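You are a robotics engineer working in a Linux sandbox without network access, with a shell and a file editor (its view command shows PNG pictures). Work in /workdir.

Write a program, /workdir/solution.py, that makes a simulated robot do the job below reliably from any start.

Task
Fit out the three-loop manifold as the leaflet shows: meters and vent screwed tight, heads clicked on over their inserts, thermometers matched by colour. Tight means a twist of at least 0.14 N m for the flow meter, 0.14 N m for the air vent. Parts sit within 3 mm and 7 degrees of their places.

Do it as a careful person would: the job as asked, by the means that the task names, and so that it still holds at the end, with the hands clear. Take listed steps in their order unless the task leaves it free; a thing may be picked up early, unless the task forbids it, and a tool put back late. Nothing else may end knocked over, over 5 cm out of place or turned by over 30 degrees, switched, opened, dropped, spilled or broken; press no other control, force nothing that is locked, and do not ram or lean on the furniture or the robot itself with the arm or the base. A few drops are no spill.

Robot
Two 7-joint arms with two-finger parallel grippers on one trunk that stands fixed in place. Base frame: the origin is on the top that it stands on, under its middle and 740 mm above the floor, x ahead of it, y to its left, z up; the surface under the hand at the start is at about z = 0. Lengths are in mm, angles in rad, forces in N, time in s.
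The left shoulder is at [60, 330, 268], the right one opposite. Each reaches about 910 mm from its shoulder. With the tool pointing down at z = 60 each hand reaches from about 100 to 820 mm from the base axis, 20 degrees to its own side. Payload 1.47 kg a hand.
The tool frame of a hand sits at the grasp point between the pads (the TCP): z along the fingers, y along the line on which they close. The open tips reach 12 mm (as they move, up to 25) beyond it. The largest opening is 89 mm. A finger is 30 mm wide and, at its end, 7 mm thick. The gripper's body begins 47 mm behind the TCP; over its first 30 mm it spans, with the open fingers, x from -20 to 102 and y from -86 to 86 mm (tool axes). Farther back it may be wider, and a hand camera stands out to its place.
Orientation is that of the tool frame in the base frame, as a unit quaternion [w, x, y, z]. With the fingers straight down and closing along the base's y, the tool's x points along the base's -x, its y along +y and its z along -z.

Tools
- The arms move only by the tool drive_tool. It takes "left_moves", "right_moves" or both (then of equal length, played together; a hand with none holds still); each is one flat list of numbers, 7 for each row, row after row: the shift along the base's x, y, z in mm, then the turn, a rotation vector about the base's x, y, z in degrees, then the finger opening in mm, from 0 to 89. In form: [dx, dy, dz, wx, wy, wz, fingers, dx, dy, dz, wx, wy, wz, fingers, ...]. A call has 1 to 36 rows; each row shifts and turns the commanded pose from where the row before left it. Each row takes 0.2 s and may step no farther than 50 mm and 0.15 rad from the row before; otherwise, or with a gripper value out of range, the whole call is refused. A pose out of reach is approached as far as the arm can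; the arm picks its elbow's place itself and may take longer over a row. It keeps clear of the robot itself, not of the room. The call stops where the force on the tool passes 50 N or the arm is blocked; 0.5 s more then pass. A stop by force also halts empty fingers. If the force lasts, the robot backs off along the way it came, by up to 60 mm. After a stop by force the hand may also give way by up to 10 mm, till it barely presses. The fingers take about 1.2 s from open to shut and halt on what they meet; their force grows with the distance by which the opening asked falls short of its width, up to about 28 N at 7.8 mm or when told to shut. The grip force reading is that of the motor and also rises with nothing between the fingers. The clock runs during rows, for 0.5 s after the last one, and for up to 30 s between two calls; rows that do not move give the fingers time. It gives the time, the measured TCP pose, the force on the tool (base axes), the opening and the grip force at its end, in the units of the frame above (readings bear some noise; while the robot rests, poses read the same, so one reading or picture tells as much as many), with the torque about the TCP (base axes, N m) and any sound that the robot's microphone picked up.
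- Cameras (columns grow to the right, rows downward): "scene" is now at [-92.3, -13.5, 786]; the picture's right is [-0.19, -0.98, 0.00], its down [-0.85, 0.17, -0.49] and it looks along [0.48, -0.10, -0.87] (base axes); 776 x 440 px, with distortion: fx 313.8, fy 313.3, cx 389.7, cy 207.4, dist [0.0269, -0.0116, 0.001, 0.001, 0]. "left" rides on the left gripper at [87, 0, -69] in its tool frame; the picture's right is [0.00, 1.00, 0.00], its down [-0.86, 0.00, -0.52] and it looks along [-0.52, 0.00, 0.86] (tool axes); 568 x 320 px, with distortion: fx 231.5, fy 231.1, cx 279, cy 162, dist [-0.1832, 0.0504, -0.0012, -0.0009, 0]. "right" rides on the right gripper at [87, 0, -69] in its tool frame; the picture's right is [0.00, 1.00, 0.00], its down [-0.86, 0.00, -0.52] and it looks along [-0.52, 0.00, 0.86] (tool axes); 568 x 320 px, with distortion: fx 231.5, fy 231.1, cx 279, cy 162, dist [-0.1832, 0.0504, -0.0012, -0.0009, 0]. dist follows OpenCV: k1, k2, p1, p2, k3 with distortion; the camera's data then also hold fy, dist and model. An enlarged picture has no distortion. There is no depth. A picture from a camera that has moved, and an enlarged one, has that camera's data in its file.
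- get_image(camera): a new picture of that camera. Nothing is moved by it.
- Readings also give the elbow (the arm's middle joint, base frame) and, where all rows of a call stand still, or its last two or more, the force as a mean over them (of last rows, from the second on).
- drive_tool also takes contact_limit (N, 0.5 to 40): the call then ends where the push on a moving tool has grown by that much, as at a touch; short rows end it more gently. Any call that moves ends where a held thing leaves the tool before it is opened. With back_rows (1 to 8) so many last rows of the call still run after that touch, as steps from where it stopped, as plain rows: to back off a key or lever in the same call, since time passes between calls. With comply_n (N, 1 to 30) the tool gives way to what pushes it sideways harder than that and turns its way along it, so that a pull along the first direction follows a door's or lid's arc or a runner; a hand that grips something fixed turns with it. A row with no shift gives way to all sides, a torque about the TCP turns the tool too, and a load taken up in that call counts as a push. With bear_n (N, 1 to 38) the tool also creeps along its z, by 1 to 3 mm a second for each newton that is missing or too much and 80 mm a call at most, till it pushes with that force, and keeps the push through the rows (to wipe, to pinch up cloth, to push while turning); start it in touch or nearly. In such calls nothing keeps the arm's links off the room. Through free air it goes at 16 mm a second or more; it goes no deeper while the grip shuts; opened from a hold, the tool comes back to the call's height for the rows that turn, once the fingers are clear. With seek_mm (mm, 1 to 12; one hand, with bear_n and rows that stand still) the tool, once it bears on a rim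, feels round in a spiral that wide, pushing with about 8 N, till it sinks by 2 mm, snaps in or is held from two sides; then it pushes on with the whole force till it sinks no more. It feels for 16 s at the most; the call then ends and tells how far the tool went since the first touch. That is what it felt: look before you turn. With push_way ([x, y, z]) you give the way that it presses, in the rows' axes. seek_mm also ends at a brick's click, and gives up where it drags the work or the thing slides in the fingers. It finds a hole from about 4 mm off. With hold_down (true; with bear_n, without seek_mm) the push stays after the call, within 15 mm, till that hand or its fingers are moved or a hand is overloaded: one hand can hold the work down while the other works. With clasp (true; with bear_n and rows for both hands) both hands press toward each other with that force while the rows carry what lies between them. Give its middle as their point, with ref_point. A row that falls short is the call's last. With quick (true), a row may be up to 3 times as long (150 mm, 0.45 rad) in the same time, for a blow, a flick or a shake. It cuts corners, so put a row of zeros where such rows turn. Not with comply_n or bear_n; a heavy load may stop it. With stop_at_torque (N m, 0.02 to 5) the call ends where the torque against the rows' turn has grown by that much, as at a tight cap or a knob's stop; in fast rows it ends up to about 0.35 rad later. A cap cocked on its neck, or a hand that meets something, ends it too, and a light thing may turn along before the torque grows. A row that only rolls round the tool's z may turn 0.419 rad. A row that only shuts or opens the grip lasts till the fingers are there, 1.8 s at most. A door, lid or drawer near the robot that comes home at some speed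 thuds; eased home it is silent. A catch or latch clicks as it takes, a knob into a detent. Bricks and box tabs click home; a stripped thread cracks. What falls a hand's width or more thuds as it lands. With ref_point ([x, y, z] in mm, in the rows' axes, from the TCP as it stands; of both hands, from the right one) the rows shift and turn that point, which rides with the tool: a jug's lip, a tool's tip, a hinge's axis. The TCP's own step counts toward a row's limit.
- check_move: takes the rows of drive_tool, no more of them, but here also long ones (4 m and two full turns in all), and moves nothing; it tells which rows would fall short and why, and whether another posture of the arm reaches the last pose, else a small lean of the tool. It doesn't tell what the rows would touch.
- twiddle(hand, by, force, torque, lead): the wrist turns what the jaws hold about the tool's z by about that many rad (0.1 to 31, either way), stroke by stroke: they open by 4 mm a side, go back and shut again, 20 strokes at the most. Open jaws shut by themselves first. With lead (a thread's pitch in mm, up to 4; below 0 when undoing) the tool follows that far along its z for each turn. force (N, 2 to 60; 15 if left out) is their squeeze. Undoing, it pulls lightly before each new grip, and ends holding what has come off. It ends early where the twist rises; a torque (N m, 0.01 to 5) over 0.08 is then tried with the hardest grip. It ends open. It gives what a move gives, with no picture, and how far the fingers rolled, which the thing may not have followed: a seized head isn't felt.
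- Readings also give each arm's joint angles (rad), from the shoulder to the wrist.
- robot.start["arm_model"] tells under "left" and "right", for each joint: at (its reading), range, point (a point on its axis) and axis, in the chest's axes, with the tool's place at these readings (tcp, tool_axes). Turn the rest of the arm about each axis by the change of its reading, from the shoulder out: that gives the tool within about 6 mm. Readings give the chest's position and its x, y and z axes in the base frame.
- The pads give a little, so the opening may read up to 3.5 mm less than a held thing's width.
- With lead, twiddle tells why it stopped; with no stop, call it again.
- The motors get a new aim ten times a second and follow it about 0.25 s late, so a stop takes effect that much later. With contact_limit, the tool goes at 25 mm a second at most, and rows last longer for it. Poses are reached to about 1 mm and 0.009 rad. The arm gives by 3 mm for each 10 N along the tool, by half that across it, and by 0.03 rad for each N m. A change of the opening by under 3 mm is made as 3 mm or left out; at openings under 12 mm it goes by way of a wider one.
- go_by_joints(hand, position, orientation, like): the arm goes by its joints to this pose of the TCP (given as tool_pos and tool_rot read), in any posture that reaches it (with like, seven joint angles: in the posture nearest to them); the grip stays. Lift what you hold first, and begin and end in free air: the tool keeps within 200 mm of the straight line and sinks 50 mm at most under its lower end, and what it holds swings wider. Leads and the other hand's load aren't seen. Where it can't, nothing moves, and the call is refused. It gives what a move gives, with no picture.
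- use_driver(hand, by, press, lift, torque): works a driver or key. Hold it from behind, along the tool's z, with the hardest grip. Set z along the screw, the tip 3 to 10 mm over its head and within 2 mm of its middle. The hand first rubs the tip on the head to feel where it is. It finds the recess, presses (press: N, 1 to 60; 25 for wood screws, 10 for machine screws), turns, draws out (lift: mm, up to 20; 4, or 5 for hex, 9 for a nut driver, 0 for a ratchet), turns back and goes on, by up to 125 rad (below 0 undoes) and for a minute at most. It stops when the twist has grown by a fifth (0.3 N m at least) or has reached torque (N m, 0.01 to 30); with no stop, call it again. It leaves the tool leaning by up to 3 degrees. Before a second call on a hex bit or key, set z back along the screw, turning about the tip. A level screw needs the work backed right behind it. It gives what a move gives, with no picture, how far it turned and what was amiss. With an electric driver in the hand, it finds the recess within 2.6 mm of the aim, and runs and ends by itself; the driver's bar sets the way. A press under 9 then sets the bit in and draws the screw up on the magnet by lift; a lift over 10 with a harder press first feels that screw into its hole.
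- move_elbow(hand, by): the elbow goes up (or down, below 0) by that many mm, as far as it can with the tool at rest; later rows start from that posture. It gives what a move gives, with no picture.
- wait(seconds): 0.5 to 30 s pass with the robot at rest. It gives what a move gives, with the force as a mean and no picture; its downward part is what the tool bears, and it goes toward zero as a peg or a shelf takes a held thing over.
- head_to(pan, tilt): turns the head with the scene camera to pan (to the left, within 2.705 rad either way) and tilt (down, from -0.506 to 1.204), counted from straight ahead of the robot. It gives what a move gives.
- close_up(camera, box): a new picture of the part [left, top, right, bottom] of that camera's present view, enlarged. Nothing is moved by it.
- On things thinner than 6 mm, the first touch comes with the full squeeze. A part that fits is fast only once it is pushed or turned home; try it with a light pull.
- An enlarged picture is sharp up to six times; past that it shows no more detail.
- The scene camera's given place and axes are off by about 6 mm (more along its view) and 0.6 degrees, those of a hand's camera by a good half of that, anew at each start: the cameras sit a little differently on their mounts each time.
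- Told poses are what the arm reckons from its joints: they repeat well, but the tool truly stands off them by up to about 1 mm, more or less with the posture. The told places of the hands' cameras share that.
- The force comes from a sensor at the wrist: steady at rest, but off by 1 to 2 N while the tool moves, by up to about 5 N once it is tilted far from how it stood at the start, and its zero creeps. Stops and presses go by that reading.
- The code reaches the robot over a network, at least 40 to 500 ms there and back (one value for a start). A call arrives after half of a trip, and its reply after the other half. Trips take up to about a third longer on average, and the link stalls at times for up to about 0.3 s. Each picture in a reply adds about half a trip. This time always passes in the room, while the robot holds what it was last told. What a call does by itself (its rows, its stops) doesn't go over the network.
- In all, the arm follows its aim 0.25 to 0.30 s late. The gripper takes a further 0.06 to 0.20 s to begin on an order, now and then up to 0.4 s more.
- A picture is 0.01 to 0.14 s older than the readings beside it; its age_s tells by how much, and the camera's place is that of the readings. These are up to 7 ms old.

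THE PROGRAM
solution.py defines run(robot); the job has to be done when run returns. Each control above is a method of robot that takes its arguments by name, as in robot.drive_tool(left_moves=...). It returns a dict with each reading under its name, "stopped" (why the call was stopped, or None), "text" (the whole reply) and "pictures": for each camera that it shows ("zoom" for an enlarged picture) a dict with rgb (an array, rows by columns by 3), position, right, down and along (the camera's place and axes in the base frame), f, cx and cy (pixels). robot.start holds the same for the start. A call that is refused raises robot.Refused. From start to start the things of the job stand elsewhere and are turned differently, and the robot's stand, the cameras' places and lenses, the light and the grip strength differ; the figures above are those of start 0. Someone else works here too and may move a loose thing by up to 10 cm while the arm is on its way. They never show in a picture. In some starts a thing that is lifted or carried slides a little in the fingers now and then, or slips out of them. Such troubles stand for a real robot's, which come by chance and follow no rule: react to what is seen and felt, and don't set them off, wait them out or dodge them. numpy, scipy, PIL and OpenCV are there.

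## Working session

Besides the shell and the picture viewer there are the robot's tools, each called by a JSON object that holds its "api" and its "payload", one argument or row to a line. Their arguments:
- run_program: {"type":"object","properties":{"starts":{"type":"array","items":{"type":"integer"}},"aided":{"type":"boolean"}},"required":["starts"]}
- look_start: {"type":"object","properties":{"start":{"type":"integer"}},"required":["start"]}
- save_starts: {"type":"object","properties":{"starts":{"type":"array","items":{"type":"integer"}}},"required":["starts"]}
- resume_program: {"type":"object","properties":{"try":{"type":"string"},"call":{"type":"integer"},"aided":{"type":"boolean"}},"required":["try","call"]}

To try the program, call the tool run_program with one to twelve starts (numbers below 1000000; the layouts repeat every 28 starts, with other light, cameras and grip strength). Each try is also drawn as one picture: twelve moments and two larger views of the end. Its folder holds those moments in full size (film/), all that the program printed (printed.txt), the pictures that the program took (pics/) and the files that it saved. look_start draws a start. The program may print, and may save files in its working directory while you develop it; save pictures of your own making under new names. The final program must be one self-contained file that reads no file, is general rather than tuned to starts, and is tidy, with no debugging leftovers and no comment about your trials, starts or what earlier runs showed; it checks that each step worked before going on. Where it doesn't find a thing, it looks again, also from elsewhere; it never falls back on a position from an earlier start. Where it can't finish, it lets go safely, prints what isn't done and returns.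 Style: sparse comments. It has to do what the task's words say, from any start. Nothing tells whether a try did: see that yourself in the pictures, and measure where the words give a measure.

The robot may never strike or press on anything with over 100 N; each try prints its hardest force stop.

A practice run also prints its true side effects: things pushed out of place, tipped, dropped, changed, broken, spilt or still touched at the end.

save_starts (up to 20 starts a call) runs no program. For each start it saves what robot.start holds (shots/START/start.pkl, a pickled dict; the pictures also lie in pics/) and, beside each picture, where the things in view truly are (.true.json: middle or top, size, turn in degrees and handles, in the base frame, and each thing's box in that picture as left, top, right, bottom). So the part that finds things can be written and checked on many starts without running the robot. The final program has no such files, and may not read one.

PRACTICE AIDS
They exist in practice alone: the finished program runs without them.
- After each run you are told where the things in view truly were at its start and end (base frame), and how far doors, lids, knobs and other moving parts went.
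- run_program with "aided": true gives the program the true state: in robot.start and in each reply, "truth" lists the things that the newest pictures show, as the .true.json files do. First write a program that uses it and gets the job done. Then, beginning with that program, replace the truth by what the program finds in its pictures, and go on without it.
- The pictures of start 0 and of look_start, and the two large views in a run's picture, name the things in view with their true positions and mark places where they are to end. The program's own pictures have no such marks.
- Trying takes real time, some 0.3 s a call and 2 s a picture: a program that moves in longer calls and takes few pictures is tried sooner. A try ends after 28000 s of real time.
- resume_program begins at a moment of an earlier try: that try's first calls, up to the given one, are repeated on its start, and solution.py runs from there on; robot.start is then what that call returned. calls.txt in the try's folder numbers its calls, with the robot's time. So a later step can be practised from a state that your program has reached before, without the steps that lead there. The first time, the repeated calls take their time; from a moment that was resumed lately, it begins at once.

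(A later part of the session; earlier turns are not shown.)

```bash
cd /workdir && cat src/8_plan.py src/9_bench.py
```

```text
# ---------------------------------------------------------------- choosing grasps

STEEPEST = rad(67)
AZIMUTHS = rad(np.arange(0, 360, 15))
RELEASE = 9


@dataclass(eq=False)
class Hold:
    """A part between the pads: the tool's pose in the part's frame."""
    kind: Kind
    p: np.ndarray
    R: np.ndarray
    width: float
    cost: float = 0.0
    is_firm: bool = True

    def part_at(self, p, R):
        """The part's pose when the tool has this one."""
        return p - R @ self.R.T @ self.p, R @ self.R.T

    @property
    def balls(self):
        body = self.kind.body
        balls = np.array([(0, 0, z, r + 1) for z0, z1, r, *_ in body.tiers
                          for z in np.linspace(z0 + 3, z1 - 3, int((z1 - z0) / 14) + 2)])
        return np.hstack([(balls[:, :3] - self.p) @ self.R, balls[:, 3:]])


@cache
def side_holds(kind):
    """Ways to hold a part across its axis."""
    found = []
    for rank, (z0, z1, r) in enumerate(kind.grips):
        tip, balls = tip_reach(2 * r), hand_balls(2 * r + 3.2)
        line = Z * np.linspace(z0, z1, 30)[:, None]
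        anchors = np.linspace(z0, z1, 7)[1::2] if z1 - z0 > 20 else [(z0 + z1) / 2]
        leans = rad([0, 15, 28, 37, 45, 53, 62, 76, 90, 105, 120, 135, 150])
        for lean, flip, anchor, across, depth in grid(leans, (0, np.pi), anchors, (-9, -4.5, 0, 4.5, 9), (2, 5, 9, 15)):
            R = spin(1, lean) @ DOWN @ spin(2, flip)
            p = Z * anchor - R @ vec(across, 0, tip - depth)
            x, _, z = ((line - p) @ R).T
            inset = np.min([15 - np.abs(x), tip - z, z - tip + PAD_LENGTH], 0)
            length = (z1 - z0) * (inset > 1.5).mean()
            if length > 6 and (distance(kind.body.shapes, carried(balls, p, R), 50) - balls[:, 3]).min() > 1.3:
                cost = 0.08 * max(min(z1 - z0, 20) - length, 0) + 0.1 * max(8 - inset.max(), 0) + 0.01 * abs(across)
                found.append(Hold(kind, p, R, 2 * r, cost + 1.5 * rank))
    return found


@cache
def pinches(kind):
    """Ways to pinch a lying part askew or by its ends; they serve to move it aside."""
    found = []
    middle = Z * kind.body.length / 2
    skin = kind.body.surface(1.0) - middle
    for skew in rad([angle for angle in range(10, 360, 10) if angle != 180]):
        R = spin(1, np.pi / 2) @ DOWN @ spin(2, skew)
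        x, y, z = (skin @ R).T
        ends = [(x[end], z[end]) for end in (y < y.min() + 1.2, y > y.max() - 1.2)]
        width = 2 * round(np.ptp(y) / 2)
        for across, depth in grid(np.arange(-16, 17, 4), (0, 3, 7, 11)):
            insets = [np.minimum(15 - np.abs(x + across), depth + 1 - z) for x, z in ends]
            touches = [x[inset > 2.5] for (x, _), inset in zip(ends, insets)]
            if all(map(len, touches)):
                askew = np.abs(touches[0][:, None] - touches[1]).min() / width
                cost = 1.0 + 3 * askew + 0.2 * max(8 - min(map(max, insets)), 0)
                if askew < 0.45:
                    p = middle - R @ vec(across, -(y.min() + y.max()) / 2, tip_reach(width) - depth)
                    found.append(Hold(kind, p, R, width, cost, is_firm=False))
    return found


def way_up(R):
    """The way in which a tool rises without moving across its pads."""
    return unit(Z - R[..., 2:, 1] * R[..., 1])


def leeway(shapes, p, R, openings, rises=(0,)):
    """The clearance of the hand at tool poses (n) over these finger openings and heights above them."""
    balls = np.vstack([hand_balls(opening)[:None if k == 0 else -24] for k, opening in enumerate(openings)])
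    centres = carried(balls, p, R)
    up = way_up(R)[:, None]
    return np.min([clearance(shapes, centres + rise * up, balls[:, 3], 8) for rise in rises], 0)


@dataclass
class Stand:
    """A tool pose at the work, and the posture above it from which the hand goes straight there."""
    p: np.ndarray
    R: np.ndarray
    rise: float
    q: np.ndarray
    cost: float


@dataclass
class Grasp:
    """How an arm takes a part, and where it lets go of it."""
    cost: float
    arm: Arm = None
    hold: Hold = None
    opening: float = 0.0
    stand: Stand = None
    setting: Stand = None


class Planner:
    """Finds how one arm takes a part and sets it down at one of the goals (places, rotations, costs)."""

    def __init__(self, arm, shapes, goals):
        self.arm, self.shapes, self.goals = arm, shapes + TRUNK, goals
        self.reaches, self.settings = {}, {}

    def stand(self, p, R, rise):
        key = tuple((p / 25).round()), tuple(R.round(2).ravel())
        if key not in self.reaches:
            low, cost = self.arm.posture(p, R, pull=0.01)
            high = None if low is None else self.arm.posture(p + rise * way_up(R), R, near=low, pull=2.0)[0]
            self.reaches[key] = cost if high is not None and np.abs(high - low).max() < 0.7 else np.inf, low
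        cost, low = self.reaches[key]
        return Stand(p, R, rise, low, cost)

    def setting(self, hold):
        """The best stand for letting go of a part that is held like this."""
        if hold not in self.settings:
            places, turns, costs = self.goals
            p, R = places + turns @ hold.p, turns @ hold.R
            tilts = np.arccos(np.clip(-R[:, 2, 2], -1, 1))
            rows = np.flatnonzero((tilts < STEEPEST + 0.1) & (np.abs(R[:, 2, 1]) < 0.3))
            room = leeway(self.shapes, p[rows], R[rows], (hold.width + RELEASE, hold.width), (0, 14, 35))
            costs = costs[rows] + 0.12 * (8 - room) + 0.5 * tilts[rows] ** 2
            best = Stand(None, None, 0, None, np.inf)
            for k in np.argsort(costs):
                if room[k] > 1.5 and costs[k] < best.cost - 0.2:
                    stand = self.stand(p[rows[k]], R[rows[k]], max(70, 125 - p[rows[k], 2]))
                    stand.cost += costs[k]
                    best = min(best, stand, key=lambda choice: choice.cost)
            self.settings[hold] = best
        return self.settings[hold]

    def grasp(self, part, holds, dice, jitter=0.0):
        """The best way to take a part by one of these holds."""
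        flat = spin(2, np.arctan2(-part.axis[1], -part.axis[0])) @ spin(1, -angle_of(part.axis, Z))
        turns = flat @ spin(2, AZIMUTHS)
        usable = [hold for hold in holds if ((self.goals[1] @ hold.R)[:, 2, 2] < -np.cos(STEEPEST)).any()]
        which = np.repeat(np.arange(len(usable)), len(turns))
        p = np.concatenate([part.p + turns @ hold.p for hold in usable])
        R = np.concatenate([turns @ hold.R for hold in usable])
        widths = np.array([hold.width for hold in usable])[which]
        tilts, slopes = np.arccos(np.clip(-R[:, 2, 2], -1, 1)), np.abs(R[:, 2, 1])
        costs = np.array([hold.cost for hold in usable])[which] + 0.5 * tilts ** 2 + 2.5 * slopes
        costs += jitter * dice.random(len(costs))
        lowest = p[:, 2] + tip_reach(widths) * R[:, 2, 2] - 15.5 * np.abs(R[:, 2, 0]) - (widths / 2 + 9) * slopes
        rows = np.flatnonzero((tilts < STEEPEST) & (slopes < 0.53) & (lowest > 1.5))
        rows = rows[np.argsort(costs[rows])]
        near = [shape for shape in self.shapes if shape.distance(part.middle[None])[0] < 300]
        best = Grasp(np.inf)
        for start in range(0, len(rows), 400):
            chunk = rows[start:start + 400]
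            if costs[chunk[0]] + 1.0 > best.cost:
                break
            slack, openings = np.zeros(len(chunk)), np.zeros(len(chunk))
            for width in np.unique(widths[chunk]):
                for margin in (2.5, 4.5, 7.0):
                    ok = np.flatnonzero((widths[chunk] == width) & (slack >= {2.5: 0, 4.5: 2.5, 7.0: 4.5}[margin]))
                    opening = width + 2 * margin
                    room = leeway(near, p[chunk[ok]], R[chunk[ok]], (opening, width))
                    ok, room = ok[room > 1], room[room > 1]
                    above = leeway(near + part.shapes, p[chunk[ok]], R[chunk[ok]], (opening,), (12, 28, 50))
                    room = np.minimum(np.minimum(room, above), margin)
                    better = room > slack[ok] - 0.3
                    slack[ok[better]], openings[ok[better]] = room[better], opening
            totals = costs[chunk] + 0.11 * np.maximum(5.5 - slack, 0) ** 2
            for k in np.argsort(totals):
                if slack[k] > 1 and totals[k] + 1.0 < best.cost:
                    row, hold = chunk[k], usable[which[chunk[k]]]
                    stand = self.stand(p[row], R[row], max(55, 85 - lowest[row]))
                    total = totals[k] + stand.cost
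                    if total < best.cost:
                        total += self.setting(hold).cost
                    if total < best.cost:
                        best = Grasp(total, self.arm, hold, openings[k], stand, self.setting(hold))
        return best


def port_goals(foot):
    return np.tile(foot, (len(AZIMUTHS), 1)), spin(2, AZIMUTHS), np.zeros(len(AZIMUTHS))


def table_goals(kind, spots, upright, shoulder):
    """Poses in which a part rests at these spots; lying, its top had best point at the shoulder."""
    x, y, azimuth = np.array([(*spot[:2], azimuth) for spot in spots for azimuth in AZIMUTHS[::2]]).T
    turns = spin(2, azimuth) @ spin(1, 0.0 if upright else -np.pi / 2)
    axes = turns[:, :, 2]
    middles = np.stack([x, y, kind.body.rest_height(axes[:, 2])], 1)
    facing = (axes * unit((shoulder - middles) * (1, 1, 0))).sum(1)
    return middles - axes * kind.body.length / 2, turns, 0.3 * (1 - facing) + 0.02 * (np.arange(len(x)) // 12)


def way_out(shapes, part, p, R, width):
    """The sideways shift from which a gripped part and the fingers can be lifted most freely."""
    skin = part.p + part.kind.body.surface(5.0) @ part.R.T
    fingers = hand_balls(width)[:-24]
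    centres = np.vstack([skin, carried(fingers, p, R)])
    radii = np.concatenate([np.zeros(len(skin)), fingers[:, 3]])
    shifts = grid(np.arange(-21, 22, 3), np.arange(-21, 22, 3), [0])
    steps = [(0.5, 3), (1, 3), (1, 12), (1, 22), (1, 34), (1, 48), (1, 64)]
    near = [shape for shape in shapes if shape.distance(part.middle[None])[0] < 110]
    room = np.mean([np.minimum((distance(near, centres + (share * shifts + rise * Z)[:, None], 14) - radii).min(1), 1.5)
                    for share, rise in steps], 0)
    return shifts[np.argmax(room - 0.06 * norm(shifts, axis=1))]


# ---------------------------------------------------------------- keeping track of the table

UNSEEN = [box((120, 800), (-800, 800), (0, 150)), box((430, 800), (-520, 520), (0, 265))]
TABLE_CELLS = grid(np.arange(0, 561, 35), np.arange(-770, 771, 35), [15])
CREDIBLE = 0.45


@dataclass(eq=False)
class Port:
    """A place on the manifold, with the part that stands in it."""
    kind: Kind
    mouth: np.ndarray
    part: Part = None
    is_done: bool = False

    def foot(self, depth):
        return self.mouth - depth * Z

    def fill(self, depth):
        self.part = Part(self.kind, self.foot(depth), Z)


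class Bench:
    """What is known of the things on the table, and the ways to look for them."""

    def __init__(self, robot):
        self.link = Link(robot)
        self.dice = np.random.default_rng(0)
        self.manifold, self.clutter = [], UNSEEN
        self.holders, self.parts, self.ports = [], [], []
        self.overview, self.last_seen = None, {}
        self.arms = [Arm(self.link, hand, self.obstacles) for hand in HANDS]
        self.arms[0].other, self.arms[1].other = self.arms[::-1]

    def fixtures(self):
        """All that is known to be neither wood nor a loose part."""
        fitted = [shape for port in self.ports if port.part for shape in port.part.shapes]
        return self.manifold[1:] + self.clutter + fitted

    def obstacles(self, but=None):
        loose = [shape for part in self.parts for shape in part.shapes]
        shapes = self.manifold[:1] + self.fixtures() + self.holders + loose
        return [shape for shape in shapes if not but or shape not in but.shapes]

    def arms_for(self, point):
        """The arms that may reach a point, the nearer one first."""
        arms = sorted(self.arms, key=lambda arm: norm(arm.shoulder - point))
        return [arm for arm in arms if norm(arm.shoulder - point) < 820]

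    def look(self, arm, point, reach, half_height, slants, bearings=None, away=()):
        if bearings is None:
            bearings = np.arange(-180, 180, 45) + self.dice.uniform(0, 45)
        arm.aim(point, reach, slants, bearings, away)
        arm.grip(WIDEST)
        view = arm.view(point, half_height)
        view.blinds.append(rod(arm.shoulder, link_frames(arm.hand, arm.joints)[3][0], 70))
        return view

    def scan(self, arm, cells, first, slants):
        """Gives views that together show these cells of the table, beginning near a point."""
        while len(cells) > 1:
            seed = cells[norm(cells - first, axis=1).argmin()]
            point = cells[norm(cells - seed, axis=1) < 190].mean(0)
            try:
                view = self.look(arm, point, 400, 135, slants)
            except Trouble:
                cells = cells[(norm(cells - point, axis=1) > 60) & (norm(cells - seed, axis=1) > 40)]
                continue
            tried = norm(cells - point, axis=1) < max(50, norm(cells - point, axis=1).min() + 1)
            cells = cells[~tried & ~self.in_sight(view, cells)]
            yield view

    def in_sight(self, view, points):
        blinds = view.blinds + self.fixtures() + TRUNK
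        return view.shows(view.project(points), 22) & ~hidden(blinds, points, view.eye, 0, 8, view.eye[2], 60)

    def cells(self):
        """The cells of the table on which a part may lie."""
        return TABLE_CELLS[distance(self.clutter + TRUNK, TABLE_CELLS, 10) > 5]

    def find_manifold(self):
        """A first place for the manifold from the head's camera; notes what stands round it."""
        height, width = self.link.robot.start["pictures"]["scene"]["rgb"].shape[:2]
        for pan, tilt in ((0.0, 0.98), (0.35, 1.1), (-0.35, 1.1)):
            self.link.call("head_to", pan=pan, tilt=tilt)
            reply = self.link.call("close_up", camera="scene", box=[0, 0, width, height])
            view = View(next(iter(reply["pictures"].values())), "scene", np.ones(3), np.zeros(6))
            view.balance(table_gain(view, grid(np.arange(60, 450, 15), np.arange(-450, 450, 15), [0])))
            p, R, score = spot_manifold(view)
            if score > 3:
                self.overview, self.clutter = view, spot_leaflet(view) + spot_clutter(view)
                self.manifold = [shape.moved(p, R) for shape in manifold_shapes()]
                return p, R
        raise Trouble("the manifold is not to be seen")

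    def view_ports(self, arm, middle):
        """Views of the empty manifold from all round, which also show how the camera sits on the hand."""
        views = []
        for bearing, reach, slants in ((-125, 290, (0, 22)), (-45, 220, (22, 35)), (45, 220, (0, 22)),
                                       (125, 290, (22, 35))):
            for spread in (0, 25, 50):
                with suppress(Trouble):
                    views.append(self.look(arm, middle, reach, 100, slants, (bearing - spread, bearing + spread)))
                    break
        return views

    def take_stock(self):
        """Finds the manifold, the holders and the parts."""
        for arm in self.arms * 2:
            with suppress(Trouble):
                arm.park()
        p, R = self.find_manifold()
        cells = self.cells()
        cells = cells[(np.abs(cells[:, 1] - p[1]) < 620) & (distance(self.manifold[:1], cells, 10) > 3.1)]
        close, wide = [], {}
        for arm in self.arms:
            close += self.view_ports(arm, p + R @ vec(0, 10, 85))
            own = cells[((cells[:, 1] - p[1]) * arm.side > 150) & (cells[:, 0] > 20) & (cells[:, 0] < 500)]
            wide[arm] = list(self.scan(arm, own, p, (0, 20, 35)))
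            arm.gain = np.median([table_gain(view, own * (1, 1, 0)) for view in wide[arm]], 0)
        spotted = p
        p, R, mounts = fit_manifold(close, p, R)
        self.manifold = [shape.moved(p, R) for shape in manifold_shapes()]
        self.clutter = [shape.moved(p - spotted, np.eye(3)) for shape in self.clutter]
        self.ports = [Port(kind, p + R @ mouth) for kind, mouth in PORTS]
        for arm, views in wide.items():
            arm.mount = mounts[arm.hand]
            for view in views:
                view.remount(arm.mount)
                view.balance(arm.gain)
        for half in HOLDERS:
            known = self.obstacles() + TRUNK
            found = [find_holder(half, views, known) for views in wide.values()]
            score, holder = max(found, key=lambda choice: choice[0])
            if score > 0.3:
                self.holders.append(holder)
        for views in wide.values():
            self.note(views)

    def note(self, views, near=None):
        """Takes in the parts that these views show; gives them."""
        found = find_parts(views, self.fixtures() + TRUNK, self.holders + self.manifold[:1], self.dice, near)
        found = [part for part in found if distance(self.clutter + TRUNK, part.middle, 10) > 0]
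        for old in list(self.parts):
            same = [new for new in found if norm(new.middle - old.middle) < (28 if new.kind is old.kind else 14)]
            for new in same:
                new.failures = old.failures
            if same and same[0].sightings < 2 and same[0].score < min(0.5, old.score):
                found.remove(same[0])
            elif same or (near and norm((old.middle - near[0])[:2]) < 70
                          and all(self.in_sight(view, old.middle[None])[0] for view in views)):
                self.parts.remove(old)
        self.parts += found
        return found

    def inspect(self, point):
        """Takes a close look at a place from two sides; gives the parts that are there."""
        for arm in self.arms_for(point):
            with suppress(Trouble):
                views = [self.look(arm, point, 300, 85, (0, 20, 35))]
                views.append(self.look(arm, point, 290, 85, (22, 35, 0, 48), away=[views[0].eye]))
                break
        else:
            raise Trouble(f"no camera can be aimed at {point.round()}")
        for k, holder in enumerate(self.holders):
            if holder.distance(point[None])[0] < 70:
                known = [shape for shape in self.obstacles() + TRUNK if shape is not holder]
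                self.holders[k] = find_holder(holder.half, views, known, holder)[1]
        return self.note(views, (point, 110))

    def search(self, kind):
        """Looks over the table until a part of this kind turns up, first where one was last seen."""
        first = self.last_seen.get(kind, self.manifold[0].centre)
        cells = self.cells()
        slants = (0, 20, 35) if self.dice.random() < 0.5 else (20, 35, 0)
        for radius in (140, 330, 2000):
            inside = norm((cells - first)[:, :2], axis=1) < radius
            ring, cells = cells[inside], cells[~inside]
            for arm in self.arms_for(first * (1, 1, 0)) if radius < 2000 else self.arms:
                own = ring[ring[:, 1] * arm.side >= 0] if radius > 140 else ring
                for view in self.scan(arm, own, first, slants):
                    if any(part.kind is kind and part.score > 0.4 for part in self.note([view])):
                        return

    def promise(self, part):
        """How good a choice a part is to be taken next."""
        room = distance(self.obstacles(but=part) + TRUNK, part.middle, 60)
        return room + 300 * min(part.score, 0.55) - 40 * part.failures

    def check(self, guess, least=CREDIBLE):
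        """The part at a guess, freshly measured, or None."""
        found = [part for part in self.inspect(guess.middle) if part.kind is guess.kind and part.score > least
                 and part.sightings and norm((part.middle - guess.middle)[:2]) < 45]
        if guess in self.parts:
            self.parts.remove(guess)
        if guess.score > CREDIBLE:
            self.last_seen[guess.kind] = guess.middle
        return min(found, key=lambda part: norm(part.middle - guess.middle), default=None)

    def locate(self, kind):
        """A loose part of this kind, freshly measured."""
        for attempt in range(6):
            guesses = [part for part in self.parts if part.kind is kind]
            if not any(guess.score > 0.4 for guess in guesses) and (attempt or not guesses):
                self.search(kind)
                guesses = [part for part in self.parts if part.kind is kind]
            if not guesses:
                break
            part = self.check(max(guesses, key=self.promise), CREDIBLE - 0.02 * attempt)
            if part:
                return part
        raise Trouble(f"no {kind.name} is to be found")

    def free_spots(self, arm, part):
        """Places on the bare table, near a part and handy for this arm, at which it can be put down."""
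        spots = grid(np.arange(100, 480, 25), np.arange(-650, 651, 25), [20])
        room = distance(self.obstacles(but=part) + TRUNK, spots, 110)
        bare = self.overview.share(TABLE, spots[:, None] + grid((-45, 0, 45), (-45, 0, 45), [-20])).mean(1)
        stretch = np.maximum(np.abs(norm((spots - arm.shoulder)[:, :2], axis=1) - 380) - 70, 0)
        cost = 0.002 * norm(spots - part.middle, axis=1) - 0.02 * room + 0.008 * stretch - bare
        chosen = []
        for k in np.argsort(cost):
            if room[k] > 60 and len(chosen) < 3 and all(norm(spots[k] - other) > 70 for other in chosen):
                chosen.append(spots[k])
        return chosen
```

```bash
cd /workdir && cat src/9_job.py
```

```text
# ---------------------------------------------------------------- the job

TWIST, LEAD = 0.28, 1.5     # N m to which threads are tightened, mm per turn
APPROACH = 26               # height over a mouth at which a held part is measured for the last time
DETOUR = 2.5                # cost of putting a part down and taking it anew


def fit_hold(hold, view, p, R):
    """The hold as a view from the hand at this pose shows it; the part may have slid between the pads."""
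    foot, axes = hold.part_at(p, R)
    pivot = p + 12 * R[:, 2]

    def pose_of(x):
        twist = turn(R[:, 1] * x[3])
        return pivot + R @ x[:3] + twist @ (foot - pivot), twist @ axes

    best = fit_edges(hold.kind.body, [view], pose_of, np.zeros(4), vec(1.2, 0.3, 1.2, 0.02), (2.5, 1.2))
    if best.support < 0.75:
        sag = unit(-R[2] * (1, 0, 1))
        starts = [vec(*sag * slide, angle) for slide, angle in grid((0, 6), (-0.2, 0, 0.2))]
        fits = [fit_edges(hold.kind.body, [view], pose_of, x, vec(4, 0.3, 4, 0.15), (4, 2, 1.2)) for x in starts]
        best = max([best] + fits, key=lambda fit: fit.support + 0.08 * (fit is best))
    if best.support < 0.3:
        return hold
    foot, axes = pose_of(best.x)
    return replace(hold, p=(p - foot) @ axes, R=axes.T @ R)


class Fitter:
    """Brings the parts to their ports one by one and fastens them."""

    def __init__(self, robot):
        self.bench = Bench(robot)

    def fit_out(self):
        bench = self.bench
        bench.take_stock()
        for port in bench.ports:
            self.complete(port)

    def complete(self, port):
        for attempt in range(14):
            try:
                if port.part is None:
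                    self.fetch(port, attempt)
                if port.part:
                    return self.fasten(port)
            except Trouble as trouble:
                print(f"{port.kind.name}: {trouble}")
                self.recover()
        raise Trouble(f"a {port.kind.name} could not be fitted")

    def recover(self):
        """Leaves both hands empty and in free air."""
        for arm in self.bench.arms:
            with suppress(Trouble):
                if self.still_holds(arm):
                    self.put_down(arm)
            with suppress(Trouble):
                if arm.hold:
                    self.release(arm)
                arm.withdraw()
            arm.above = None

    # ------------------------------------------------------------ taking and putting

    def fetch(self, port, attempt):
        """Brings a part nearer to its port: into it if it can be gripped for that, else to a better place."""
        bench = self.bench
        part = bench.locate(port.kind)
        jitter = 0.5 * min(part.failures, 3)
        goals = port_goals(port.foot(port.kind.entry))
        direct = min((Planner(arm, bench.obstacles(but=part), goals).grasp(part, side_holds(part.kind), bench.dice, jitter)
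                      for arm in bench.arms_for(part.middle)), key=lambda grasp: grasp.cost)
        aside = self.plan_aside(part, jitter) if direct.cost > DETOUR + 1 else direct
        part.failures += 1
        if direct.arm and direct.cost <= aside.cost + DETOUR + 0.3 * attempt:
            self.take(part, direct)
            self.set_in(direct.arm, port, direct.setting)
        elif aside.arm:
            self.take(part, aside)
            self.put_down(aside.arm, aside.setting)
        else:
            self.unblock(part)

    def table_planner(self, arm, part):
        goals = table_goals(part.kind, self.bench.free_spots(arm, part), part.axis[2] > 0.75, arm.shoulder)
        return Planner(arm, self.bench.obstacles(but=part), goals)

    def plan_aside(self, part, jitter):
        holds = side_holds(part.kind) + pinches(part.kind)
        return min((self.table_planner(arm, part).grasp(part, holds, self.bench.dice, jitter)
                    for arm in self.bench.arms_for(part.middle)), key=lambda grasp: grasp.cost)

    def unblock(self, part):
        raise Trouble("it cannot be gripped")

    def take(self, part, grasp):
        bench, arm, hold, stand = self.bench, grasp.arm, grasp.hold, grasp.stand
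        arm.hover(stand)
        arm.grip(grasp.opening)
        shapes = bench.obstacles(but=part)
        seen = refine(part, [arm.view(part.middle, 55)], shapes)
        shift = (seen.middle - part.middle) @ stand.R[:, 1]
        if seen.score < 0.25 and not part.failures > 2 or abs(shift) > 4:
            raise Trouble("it is no longer where it was")
        target = stand.p + stand.R[:, 1] * shift * (seen.score > 0.4) * 0.7
        arm.glide(target + stand.rise * way_up(stand.R), stand.R)
        if arm.glide(target, step=3, contact_limit=4) and norm(arm.pose[0] - target) > 2.5:
            raise Trouble("the fingers met something on their way down")
        gap = arm.grip(0)
        if not (hold.width - 4 < gap < hold.width + 2 if hold.is_firm else gap > 8):
            arm.grip(max(grasp.opening, gap + 4))
            raise Trouble(f"the fingers shut to {gap:.0f} mm, not on the part as planned")
        p, R = arm.pose
        miss = (p - stand.p) @ R * (1, 0, 1)
        arm.hold = replace(hold, p=hold.p + hold.R @ miss)
        bench.parts.remove(part)
        if distance(bench.holders, part.p + 3 * part.axis, 1) > 0:
            way = way_out(shapes, part, p, R, hold.width)
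            if way.any():
                arm.glide(p + way + 3 * Z, step=3, contact_limit=6)
        arm.withdraw()

    def still_holds(self, arm):
        if arm.hold and arm.gap < 6:
            self.bench.last_seen[arm.hold.kind] = arm.pose[0]
            arm.hold = None
        return arm.hold is not None

    def measure_hold(self, arm):
        """Checks how the part sits in the fingers; tells how far its foot has strayed from what was thought."""
        if not self.still_holds(arm):
            raise Trouble("it slipped out of the fingers")
        p, R = arm.pose
        foot, axes = arm.hold.part_at(p, R)
        if arm.hold.is_firm:
            arm.hold = fit_hold(arm.hold, arm.view(foot + axes[:, 2] * arm.hold.kind.body.length / 2, 45), p, R)
        return norm(arm.hold.part_at(p, R)[0] - foot)

    def held_part(self, arm):
        foot, axes = arm.hold.part_at(*arm.pose)
        return Part(arm.hold.kind, foot, axes[:, 2], CREDIBLE + 0.2)

    def release(self, arm, port=None):
        """Opens the fingers; the part is then in the port, or loose."""
        if port:
            port.fill(min(port.mouth[2] - self.held_part(arm).p[2], port.kind.seat))
        else:
            self.bench.parts.append(self.held_part(arm))
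        arm.hold = None
        arm.grip(min(arm.gap + RELEASE, WIDEST))

    def put_down(self, arm, stand=None):
        if stand is None:
            arm.withdraw()
            self.measure_hold(arm)
            part = self.held_part(arm)
            stand = min((self.table_planner(arm, replace(part, axis=axis)).setting(arm.hold) for axis in (X, Z)),
                        key=lambda choice: choice.cost)
            if stand.p is None:
                raise Trouble("there is no place to put it down")
        arm.hover(stand)
        arm.glide(stand.p + 22 * way_up(stand.R), stand.R, step=10, contact_limit=5)
        arm.glide(stand.p - 5 * way_up(stand.R), step=2, contact_limit=3)
        if self.still_holds(arm):
            self.release(arm)
        arm.withdraw()

    def line_up(self, arm, foot):
        """The tool pose at which the held part stands upright with its foot at this point."""
        p, R = arm.pose
        R = between(arm.hold.part_at(p, R)[1][:, 2], Z) @ R
        return foot + R @ arm.hold.R.T @ arm.hold.p, R

    def set_in(self, arm, port, stand):
        """Puts the held part into the mouth of its port and lets go."""
        kind = port.kind
        if self.measure_hold(arm) > 4:
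            stand = Planner(arm, self.bench.obstacles(), port_goals(port.foot(kind.entry))).setting(arm.hold)
            if stand.p is None:
                raise Trouble("it has slid too far in the fingers")
        arm.hover(stand)
        for _ in range(3):
            if arm.glide(*self.line_up(arm, port.foot(-APPROACH)), step=10, contact_limit=5):
                raise Trouble("it met something over the manifold")
            self.measure_hold(arm)
            p, R = self.line_up(arm, port.foot(-APPROACH + 4))
            arm.glide(p, R, step=3)
            arm.glide(p - (APPROACH + kind.entry) * Z, step=1.8, contact_limit=3)
            arm.push(9, 7)
            if not self.still_holds(arm):
                port.fill(kind.entry)
                raise Trouble("it slipped out of the fingers over the port")
            if port.mouth[2] - self.held_part(arm).p[2] > (-4 if kind is HEAD else 1.5):
                self.release(arm, port)
                return arm.withdraw()
        raise Trouble("it does not go into the port")

    # ------------------------------------------------------------ fastening

    def come_over(self, port):
        """Brings a hand, pointing down, over the part in a port; gives its arm."""
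        bench, kind = self.bench, port.kind
        hold = Hold(kind, Z * self.grip_height(kind), DOWN, 2 * kind.grips[0][2])
        if kind.colour != BRASS and kind is not METER:
            hold = Hold(kind, Z * (kind.body.length + tip_reach(0)), DOWN, 0)
        goals = port_goals(port.foot(kind.seat))
        stands = {arm: Planner(arm, bench.obstacles(but=port.part), goals).setting(hold)
                  for arm in bench.arms_for(port.mouth)}
        for arm in sorted(stands, key=lambda arm: stands[arm].cost + 1.5 * arm.is_parked):
            if stands[arm].p is not None:
                with suppress(Trouble):
                    arm.hover(stands[arm])
                    return arm
        raise Trouble("no hand gets over its port")

    @staticmethod
    def grip_height(kind):
        """The height of the TCP over the foot of a part that is gripped from above."""
        low, high, radius = kind.grips[0]
        return max(low + 1, high - 24) + tip_reach(2 * radius)

    def feel(self, arm, port):
        """Sets the finger tips on the part in a port; tells how far it stands above its seat."""
        opening, top = (8, 26) if port.kind is INSERT else (0, port.kind.body.length)
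        seated = port.foot(port.kind.seat) + (top + tip_reach(opening)) * Z
        arm.glide(seated + (port.kind.seat + 12) * Z, step=12, contact_limit=4)
        arm.grip(opening)
        arm.glide(seated - 6 * Z, step=1.5, contact_limit=2.5)
        excess = arm.pose[0][2] - seated[2]
        if excess < -4:
            port.part = None
            self.bench.last_seen[port.kind] = port.mouth
            raise Trouble("it is not in its port")
        port.fill(port.kind.seat - excess)
        return excess

    def clasp(self, arm, port):
        """Brings the open fingers down round the part in a port."""
        arm.glide(arm.pose[0] + 7 * Z)
        arm.grip(2 * port.kind.grips[0][2] + 13)
        target = port.part.p + self.grip_height(port.kind) * Z
        if arm.glide(target, step=3, contact_limit=4) and norm(arm.pose[0] - target) > 2.5:
            raise Trouble("the fingers do not get round it")

    def screw(self, arm, port):
        self.clasp(arm, port)
        for _ in range(3):
            reply = self.bench.link.call("twiddle", hand=arm.hand, by=25, force=15, torque=TWIST, lead=LEAD)
            arm.opening = arm.gap
            if "rose to the torque" in reply["text"]:
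                return
        raise Trouble("it does not get tight")

    def fasten(self, port):
        """Screws or presses the part in a port home, and feels that it is."""
        kind = port.kind
        arm = self.come_over(port)
        excess = self.feel(arm, port)
        if kind in (METER, VENT):
            self.screw(arm, port)
            excess = self.feel(arm, port)
        elif kind is INSERT:
            if excess > 4:
                self.clasp(arm, port)
                arm.grip(0)
                arm.push(18, 20)
                arm.grip(36)
                self.feel(arm, port)
            arm.push(26, 36)
            excess = self.feel(arm, port)
        elif kind is HEAD:
            arm.push(26, 36)
            excess = self.feel(arm, port)
        elif excess > 2:
            arm.push(excess + 4, 8)
            excess = self.feel(arm, port)
        arm.withdraw()
        if excess > 2:
            raise Trouble(f"it stands {excess:.0f} mm above its seat")
        port.is_done = True


def run(robot):
    fitter = Fitter(robot)
    try:
        fitter.fit_out()
    except Trouble as trouble:
        print(f"Stopped: {trouble}")
        fitter.recover()
    for arm in fitter.bench.arms:
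        with suppress(Trouble):
            arm.park()
    missing = [kind.name for k, (kind, _) in enumerate(PORTS)
               if not fitter.bench.ports or not fitter.bench.ports[k].is_done]
    print("Not done: " + ", ".join(missing) if missing else "The manifold is fitted out.")
```

```bash
cd /workdir && cat src/3_view.py src/6_scene.py
```

```text
# ---------------------------------------------------------------- pictures

class View:
    """An undistorted picture with its camera and a map for each colour of the kit."""

    def __init__(self, picture, camera, gain, mount, blinds=()):
        self.camera, self.blinds = camera, list(blinds)
        axes = np.stack([picture["right"], picture["down"], picture["along"]], 1)
        self.told = np.array(picture["position"], float), turn(rotvec(axes))
        self.f, self.centre = picture["f"], vec(picture["cx"], picture["cy"])
        self.raw = picture["rgb"]
        self.size = vec(self.raw.shape[1], self.raw.shape[0])
        self.remount(mount)
        self.balance(gain)

    def mounted(self, mount):
        p, R = self.told
        return p + R @ mount[:3], R @ turn(mount[3:])

    def remount(self, mount):
        self.eye, self.R = self.mounted(mount)

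    def balance(self, gain):
        self.image = (self.raw + np.float32(4)) * np.asarray(gain, np.float32)
        soft = cv2.GaussianBlur(self.image, (0, 0), 0.8)
        r, g, b = np.log(soft).transpose(2, 0, 1)
        u, v = r - g, b - g
        lit = sigmoid((soft[..., 1] - 62) / 6)
        blue = sigmoid((v - u - 0.4) / 0.06)
        red = sigmoid((u - 0.58) / 0.06) * sigmoid((v + 0.52) / 0.06)
        brass = sigmoid((-v - 0.53) / 0.03) * (1 - red)
        neutral = sigmoid((v - u + 0.22) / 0.03) * (1 - blue)
        pink = sigmoid((v + 0.14) / 0.02) * sigmoid((u - 0.12) / 0.03) * (1 - 0.4 * red)
        warm = (1 - neutral) * (1 - blue) * (1 - red) * (1 - brass) * sigmoid((u - 0.03) / 0.03)
        wood = sigmoid((-v - 0.31) / 0.025 + (g - np.log(98)) / 0.08)
        paper = sigmoid((soft[..., 2] - 108) / 8) * sigmoid((u + 0.05) / 0.02)
        self.maps = np.stack([brass, red, blue, neutral * lit, np.maximum(neutral * lit, pink), neutral * (1 - lit),
                              warm * wood, warm * (1 - wood), paper]).astype(np.float32)

    def project(self, points, pose=None):
        eye, R = pose or (self.eye, self.R)
        local = (points - eye) @ R
        return self.centre + self.f * local[..., :2] / np.maximum(local[..., 2:], 1)

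    def scale(self, point):
        """Pixels per mm at a point."""
        return self.f / max((point - self.eye) @ self.R[:, 2], 1)

    def shows(self, uv, border=0.0):
        return ((uv >= border) & (uv <= self.size - 1 - border)).all(-1)

    def on_level(self, uv, z):
        """Where the rays through these pixels meet the height z."""
        slope = (np.asarray(uv, float) - self.centre) / self.f
        rays = slope @ self.R[:, :2].T + self.R[:, 2]
        return self.eye + rays * ((z - self.eye[2]) / np.minimum(rays[..., 2:], -1e-3))

    def share(self, colour, points):
        """How much each point's pixel looks like the colour; 0 outside the picture."""
        uv = self.project(points)
        u, v = np.moveaxis(np.clip(uv.round(), 0, self.size - 1).astype(int), -1, 0)
        return self.maps[colour][v, u] * self.shows(uv)


def sample(image, uv):
    uv = uv.astype(np.float32)
    return cv2.remap(image, uv[..., 0], uv[..., 1], cv2.INTER_LINEAR, borderMode=cv2.BORDER_REPLICATE)


def summit(left, mid, right):
    """Where the parabola through three values peaks, in steps from the middle one."""
    return np.clip((right - left) / (4 * mid - 2 * left - 2 * right + 1e-9), -1, 1)


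def correlate(image, kernel):
    return cv2.matchTemplate(image.astype(np.float32), kernel.astype(np.float32), cv2.TM_CCORR)


def table_gain(view, spots):
    """The colour gains that bring the table, the commonest warm colour at these spots, to its usual shade."""
    uv = view.project(spots)
    colours = sample(cv2.blur(view.raw + np.float32(4), (3, 3)), uv[view.shows(uv)][None])[0]
    hues = np.log(colours[:, [0, 2]] / colours[:, 1:2])
    alike = norm(hues[:, None] - hues, axis=2) < 0.04
    warmth = hues[:, 0] - hues[:, 1]
    typical = np.argmax(alike.sum(1) * (0.01 + (warmth > 0.12) * (warmth < 0.62)))
    return vec(104, 84, 68) / np.median(colours[alike[typical]], 0)


def find_rim(view, centre, radii, span, grain=1 / 3):
    """Looks for a flat, level ring near a place: where it is and how well it matches."""
    count, half = int((radii[0] + span + 2) / grain), int((radii[0] + 1.5) / grain)
    ticks = grain * np.arange(-count, count + 1)
    uv = view.project(centre + grid(ticks, ticks, [0])).reshape(len(ticks), -1, 2)
    patch = cv2.GaussianBlur(sample(view.image, uv), (0, 0), 1.0)
    gx, gy = (np.gradient(patch, grain, axis=k) / (patch.mean(2, keepdims=True) + 30) for k in (0, 1))
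    xx, yy, xy = (gx * gx).sum(2), (gy * gy).sum(2), (gx * gy).sum(2)
    size = np.sqrt(xx + yy) + 1e-6
    weight = view.shows(uv, 1) / (size * (size + 0.15))
    x, y = np.meshgrid(*[grain * np.arange(-half, half + 1)] * 2, indexing="ij")
    outer, inner, flat = (np.exp(-0.5 * ((np.hypot(x, y) - r) / 0.3) ** 2) for r in (*radii, np.mean(radii)))
    edges, angle = outer / outer.sum() + inner / inner.sum(), 2 * np.arctan2(y, x)
    score = (correlate((xx - yy) * weight, edges * np.cos(angle)) + correlate(2 * xy * weight, edges * np.sin(angle))
             - correlate((xx + yy) * weight, flat / flat.sum()))
    i, j = np.add(np.unravel_index(score[1:-1, 1:-1].argmax(), np.subtract(score.shape, 2)), 1)
    offset = vec(i + summit(*score[i - 1:i + 2, j]), j + summit(*score[i, j - 1:j + 2])) + half - count
    return centre + grain * vec(*offset, 0), score[i, j]


def edge_candidates(view, uv, normals, colours, span):
    """Colour steps within span pixels along each normal: their places and strengths."""
    pitch = max(0.6, span / 14)
    offsets = pitch * np.arange(-int(span / pitch) - 2, int(span / pitch) + 3)
    line = uv[:, None] + normals[:, None] * offsets[:, None]
    across = normals[:, None, ::-1] * vec(1, -1) * max(1.0, pitch)
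    soft = cv2.GaussianBlur(view.image, (0, 0), max(0.7, 0.6 * pitch))
    profile = sum(sample(soft, line + k * across) for k in (-1, 0, 1)) / 3
    step = norm(profile[:, 2:] - profile[:, :-2], axis=2)
    left, mid, right = step[:, :-2], step[:, 1:-1], step[:, 2:]
    peak = (mid >= left) & (mid > right)
    places = offsets[2:-2] + pitch * np.where(peak, summit(left, mid, right), 0)
    mid = mid / (profile[:, 2:-2].mean(2) + 25)
    match = np.zeros(mid.shape)
    reach = normals[:, None] * max(2.0, 1.3 * pitch)
    for colour in np.unique(colours):
        own = colours == colour
        inner = sample(view.maps[colour], line[own, 2:-2] - reach[own])
        outer = sample(view.maps[colour], line[own, 2:-2] + reach[own])
        match[own] = inner * (1 - 0.55 * outer)
    strength = peak * mid ** 2 / (mid ** 2 + 0.09 ** 2) * (0.2 + 0.8 * match)
    return places, strength * view.shows(line[:, 2:-2], 1)


@dataclass
class Fit:
    x: np.ndarray
    support: float
    count: int
    spread: np.ndarray
    shifts: np.ndarray


def fit_edges(body, views, pose_of, x, sigma, spans, camera_of=None, blinds=(), step=1.5, slack=0.4):
    """Moves the parameters x until the body's edges lie on colour steps in all views.

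    pose_of(x) places the body, camera_of(x, view) the cameras. The start of x is also
    its prior, with deviations sigma. Each view may be off sideways by about slack, and blur
    may make the body look a little larger or smaller.
    """
    camera_of = camera_of or (lambda _, view: None)
    size = len(x)
    prior = np.concatenate([x, np.zeros(2 * len(views) + 1)])
    sigma = np.concatenate([sigma, np.full(2 * len(views), slack), [0.3]])
    state = prior.copy()
    result = Fit(x, 0.0, 0, sigma[:size], state[size:])
    for span in spans:
        p, R = pose_of(state[:size])
        nudged = [state[:size] + 1e-3 * sigma[k] * np.eye(size)[k] for k in range(size)]
        poses = [pose_of(other) for other in nudged]
        tracks = []
        for k, view in enumerate(views):
            camera = camera_of(state[:size], view)
            local, tangents, inward, colours = body.outline((view.eye - p) @ R, step)
            points = p + local @ R.T
            uv = view.project(points, camera)
            keep = view.shows(uv, 3)
            keep[keep] = ~hidden(view.blinds, points[keep], view.eye, 1.0, 0.5, norm(view.eye - p), 60)
            keep[keep] = ~hidden(blinds, points[keep], view.eye, -0.5)
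            if keep.sum() < 6:
                continue
            local, points, uv = local[keep], points[keep], uv[keep]
            normals = unit(view.project(points + 0.1 * tangents[keep] @ R.T, camera) - uv)[:, ::-1] * vec(1, -1)
            own_side = view.project(points + 0.1 * inward[keep] @ R.T, camera) - uv
            normals *= np.where((normals * own_side).sum(1) > 0, -1, 1)[:, None]
            scale = view.scale(points.mean(0))
            J = np.zeros((len(uv), len(state)))
            for j, (pj, Rj) in enumerate(poses):
                moved = view.project(pj + local @ Rj.T, camera_of(nudged[j], view)) - uv
                J[:, j] = (moved * normals).sum(1) / (scale * 1e-3 * sigma[j])
            J[:, size + 2 * k:size + 2 * k + 2] = normals
            J[:, -1] = 1 / scale
            uv = uv + scale * state[size + 2 * k:size + 2 * k + 2] + state[-1] * normals
            places, strength = edge_candidates(view, uv, normals, colours[keep], max(span * scale, 2.5))
            tracks.append((J, places / scale, strength, max(0.25, 0.7 / scale)))
        if not tracks:
            break
        delta = np.zeros(len(state))
        for width in np.geomspace(span / 2, span / 6, 6):
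            H = np.diag(sigma ** -2.0)
            g = (prior - state) / sigma ** 2
            support = []
            for J, places, strength, grain in tracks:
                miss = places - (J @ delta)[:, None]
                weight = strength * np.exp(-0.5 * (miss / max(width, grain)) ** 2)
                share = weight / (weight.sum(1, keepdims=True) + 0.15)
                trust = 0.25 / (grain ** 2 + 0.1 * width ** 2)
                H += trust * (J.T * share.sum(1)) @ J
                g += trust * J.T @ (share * places).sum(1)
                support.append((strength * np.exp(-0.5 * (miss / (1.6 * grain)) ** 2)).max(1))
            delta = np.linalg.solve(H, g)
        state += delta
        support = np.concatenate(support)
        spread = np.sqrt(np.diag(np.linalg.inv(H)))
        result = Fit(state[:size].copy(), support.mean(), len(support), spread[:size], state[size:].copy())
    return result


# ---------------------------------------------------------------- finding the manifold and what stands round it

def best_place(view, marks, places):
    """Of places (x, y, yaw), the one at which marks (colour, weight, points) fit the picture best."""
    R, p = spin(2, places[:, 2]), places * (1, 1, 0)
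    score = sum(weight * view.share(colour, carried(points, p, R)).mean(1) for colour, weight, points in marks)
    return places[score.argmax()], score.max()


def search_place(view, marks, xs, ys, yaws):
    place, _ = best_place(view, marks, grid(np.arange(*xs, 8), np.arange(*ys, 8), rad(np.arange(*yaws, 3))))
    fine = np.linspace(-1, 1, 9)
    place, score = best_place(view, marks, place + grid(8 * fine, 8 * fine, 0.06 * fine))
    return place * (1, 1, 0), spin(2, place[2]), score


def spot_manifold(view):
    mouths = np.array([mouth for kind, mouth in PORTS if kind in RIMS])
    marks = [(RED, 1, grid((31, 46, 61), [199], [95])), (BLUE, 1, grid((-61, -46, -31), [199], [75])),
             (BRASS, 1, np.vstack([mouths - 3 * Z, [(46, 175, 78), (-46, 175, 58)]])),
             (PALE, 0.5, grid([46], (-100, -32, 32, 100, 112), [80])),
             (PALE, 0.5, grid([-46], (-130, -100, -32, 32, 100), [60])),
             (WOOD, 0.5, grid([-92], np.arange(-170, 225, 30), [12])),
             (TABLE, 0.5, np.vstack([grid([-110], np.arange(-170, 225, 30), [0]), grid((-90, -60), (-194, 243), [0])]))]
    return search_place(view, marks, (150, 480), (-420, 380), (-21, 22))


def spot_leaflet(view):
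    """The leaflet stands like a tent; gives its two leaves, thickened by what the place may be off."""
    depth, width, height = LEAFLET

    def face(ys, shares):
        y, share = grid(ys, shares).T
        return np.stack([depth * (share - 1), y, height * share], 1)

    across, sides, up = np.linspace(-0.9, 0.9, 12) * width, vec(-1, 1), (0.05, 0.15, 0.25, 0.35, 0.45)
    inside = [face(across, (0.02, 0.05)), face(sides * (width - 7), up), face(across, np.linspace(0.1, 0.9, 6))]
    outside = [grid((-depth - 7, -depth - 14), across, [0]), face(sides * (width + 9), up)]
    marks = [(PAPER, 1, points) for points in inside] + [(PAPER, -1, points) for points in outside]
    marks.append((TABLE, 0.5, outside[0]))
    p, R, _ = search_place(view, marks, (420, 760), (-450, 450), (-30, 31))
    lean = np.arctan2(depth, height)
    half = (4, width + 4, np.hypot(depth, height) / 2)
    return [Shape((side * depth / 2, 0, height / 2), spin(1, -side * lean), half).moved(p, R) for side in (-1, 1)]


def spot_clutter(view):
    """The staple carton and the coil of pipe, where they are in sight."""
    shapes = []
    top = grid(np.linspace(-48, 48, 5), np.linspace(-73, 73, 7), [70])
    beside = np.vstack([grid([68], np.linspace(-73, 73, 7), [70]), grid([-66], np.linspace(-73, 73, 7), [0])])
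    ends = grid(np.linspace(-48, 48, 5), (-1, 1), (0, 70)) * (1, 92, 1)
    marks = [(WOOD, 1, top), (WOOD, -0.5, beside), (WOOD, -0.3, ends), (TABLE, 0.2, beside)]
    p, R, score = search_place(view, marks, (450, 760), (-750, 750), (-24, 25))
    if score > 0.5:
        shapes.append(box((-63, 63), (-88, 88), (0, 74)).moved(p, R))
    ring = heading(np.linspace(0, 2 * np.pi, 24, endpoint=False), np.full(24, np.pi / 2)).T
    marks = [(RED, 0.5, ring * 110 + 22 * Z), (RED, 0.5, ring * 124 + 22 * Z), (RED, -0.5, ring * 75 + 22 * Z)]
    p, _, score = search_place(view, marks, (400, 800), (-800, 800), (0, 1))
    if score > 0.25:
        shapes += [rod(p + 120 * a + 25 * Z, p + 120 * b + 25 * Z, 27) for a, b in zip(ring[::2], np.roll(ring, -3, 0)[::2])]
    return shapes


def fit_manifold(views, p, R):
    """Fits the manifold's place and the mounts of the hand cameras to the ports' rims in the views."""
    rims = [(mouth, RIMS[kind]) for kind, mouth in PORTS if kind in RIMS]
    start = np.concatenate([p[:2], [rotvec(R)[2]], np.zeros(12 + 2 * len(views))])
    sigma = np.concatenate([(15, 15, 0.05), (3, 3, 5, 0.006, 0.006, 0.006) * 2, np.full(2 * len(views), 0.5)])

    def place(x):
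        return vec(*x[:2], 0), spin(2, x[2])

    def mount(x, hand):
        return x[3:9] if hand == HANDS[0] else x[9:15]

    def misses(x):
        p, R = place(x)
        return np.array([(views[k].project(p + R @ mouth, views[k].mounted(mount(x, views[k].camera))) - uv)
                         / views[k].scale(p + mouth) + x[15 + 2 * k:17 + 2 * k] for k, mouth, uv in sightings])

    x = start
    for span in (20, 4):
        sightings = []
        for k, view in enumerate(views):
            view.remount(mount(x, view.camera))
            for mouth, radii in rims:
                expected = p + R @ mouth
                if view.shows(view.project(expected), 20):
                    centre, score = find_rim(view, expected, radii, span)
                    if score > 0.3:
                        sightings.append((k, mouth, view.project(centre)))
        if len(sightings) < 3 * len(views):
            raise Trouble("the manifold's ports are not to be seen")
        for loss in ("soft_l1", "cauchy"):
            x = least_squares(lambda y: np.concatenate([misses(y).ravel() / 0.6, (y - start) / sigma / 2]), x,
                              loss=loss, x_scale=sigma).x
        p, R = place(x)
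    if np.median(norm(misses(x), axis=1)) > 0.6:
        raise Trouble("the manifold's ports do not fit its shape")
    return p, R, {hand: mount(x, hand) for hand in HANDS}
```

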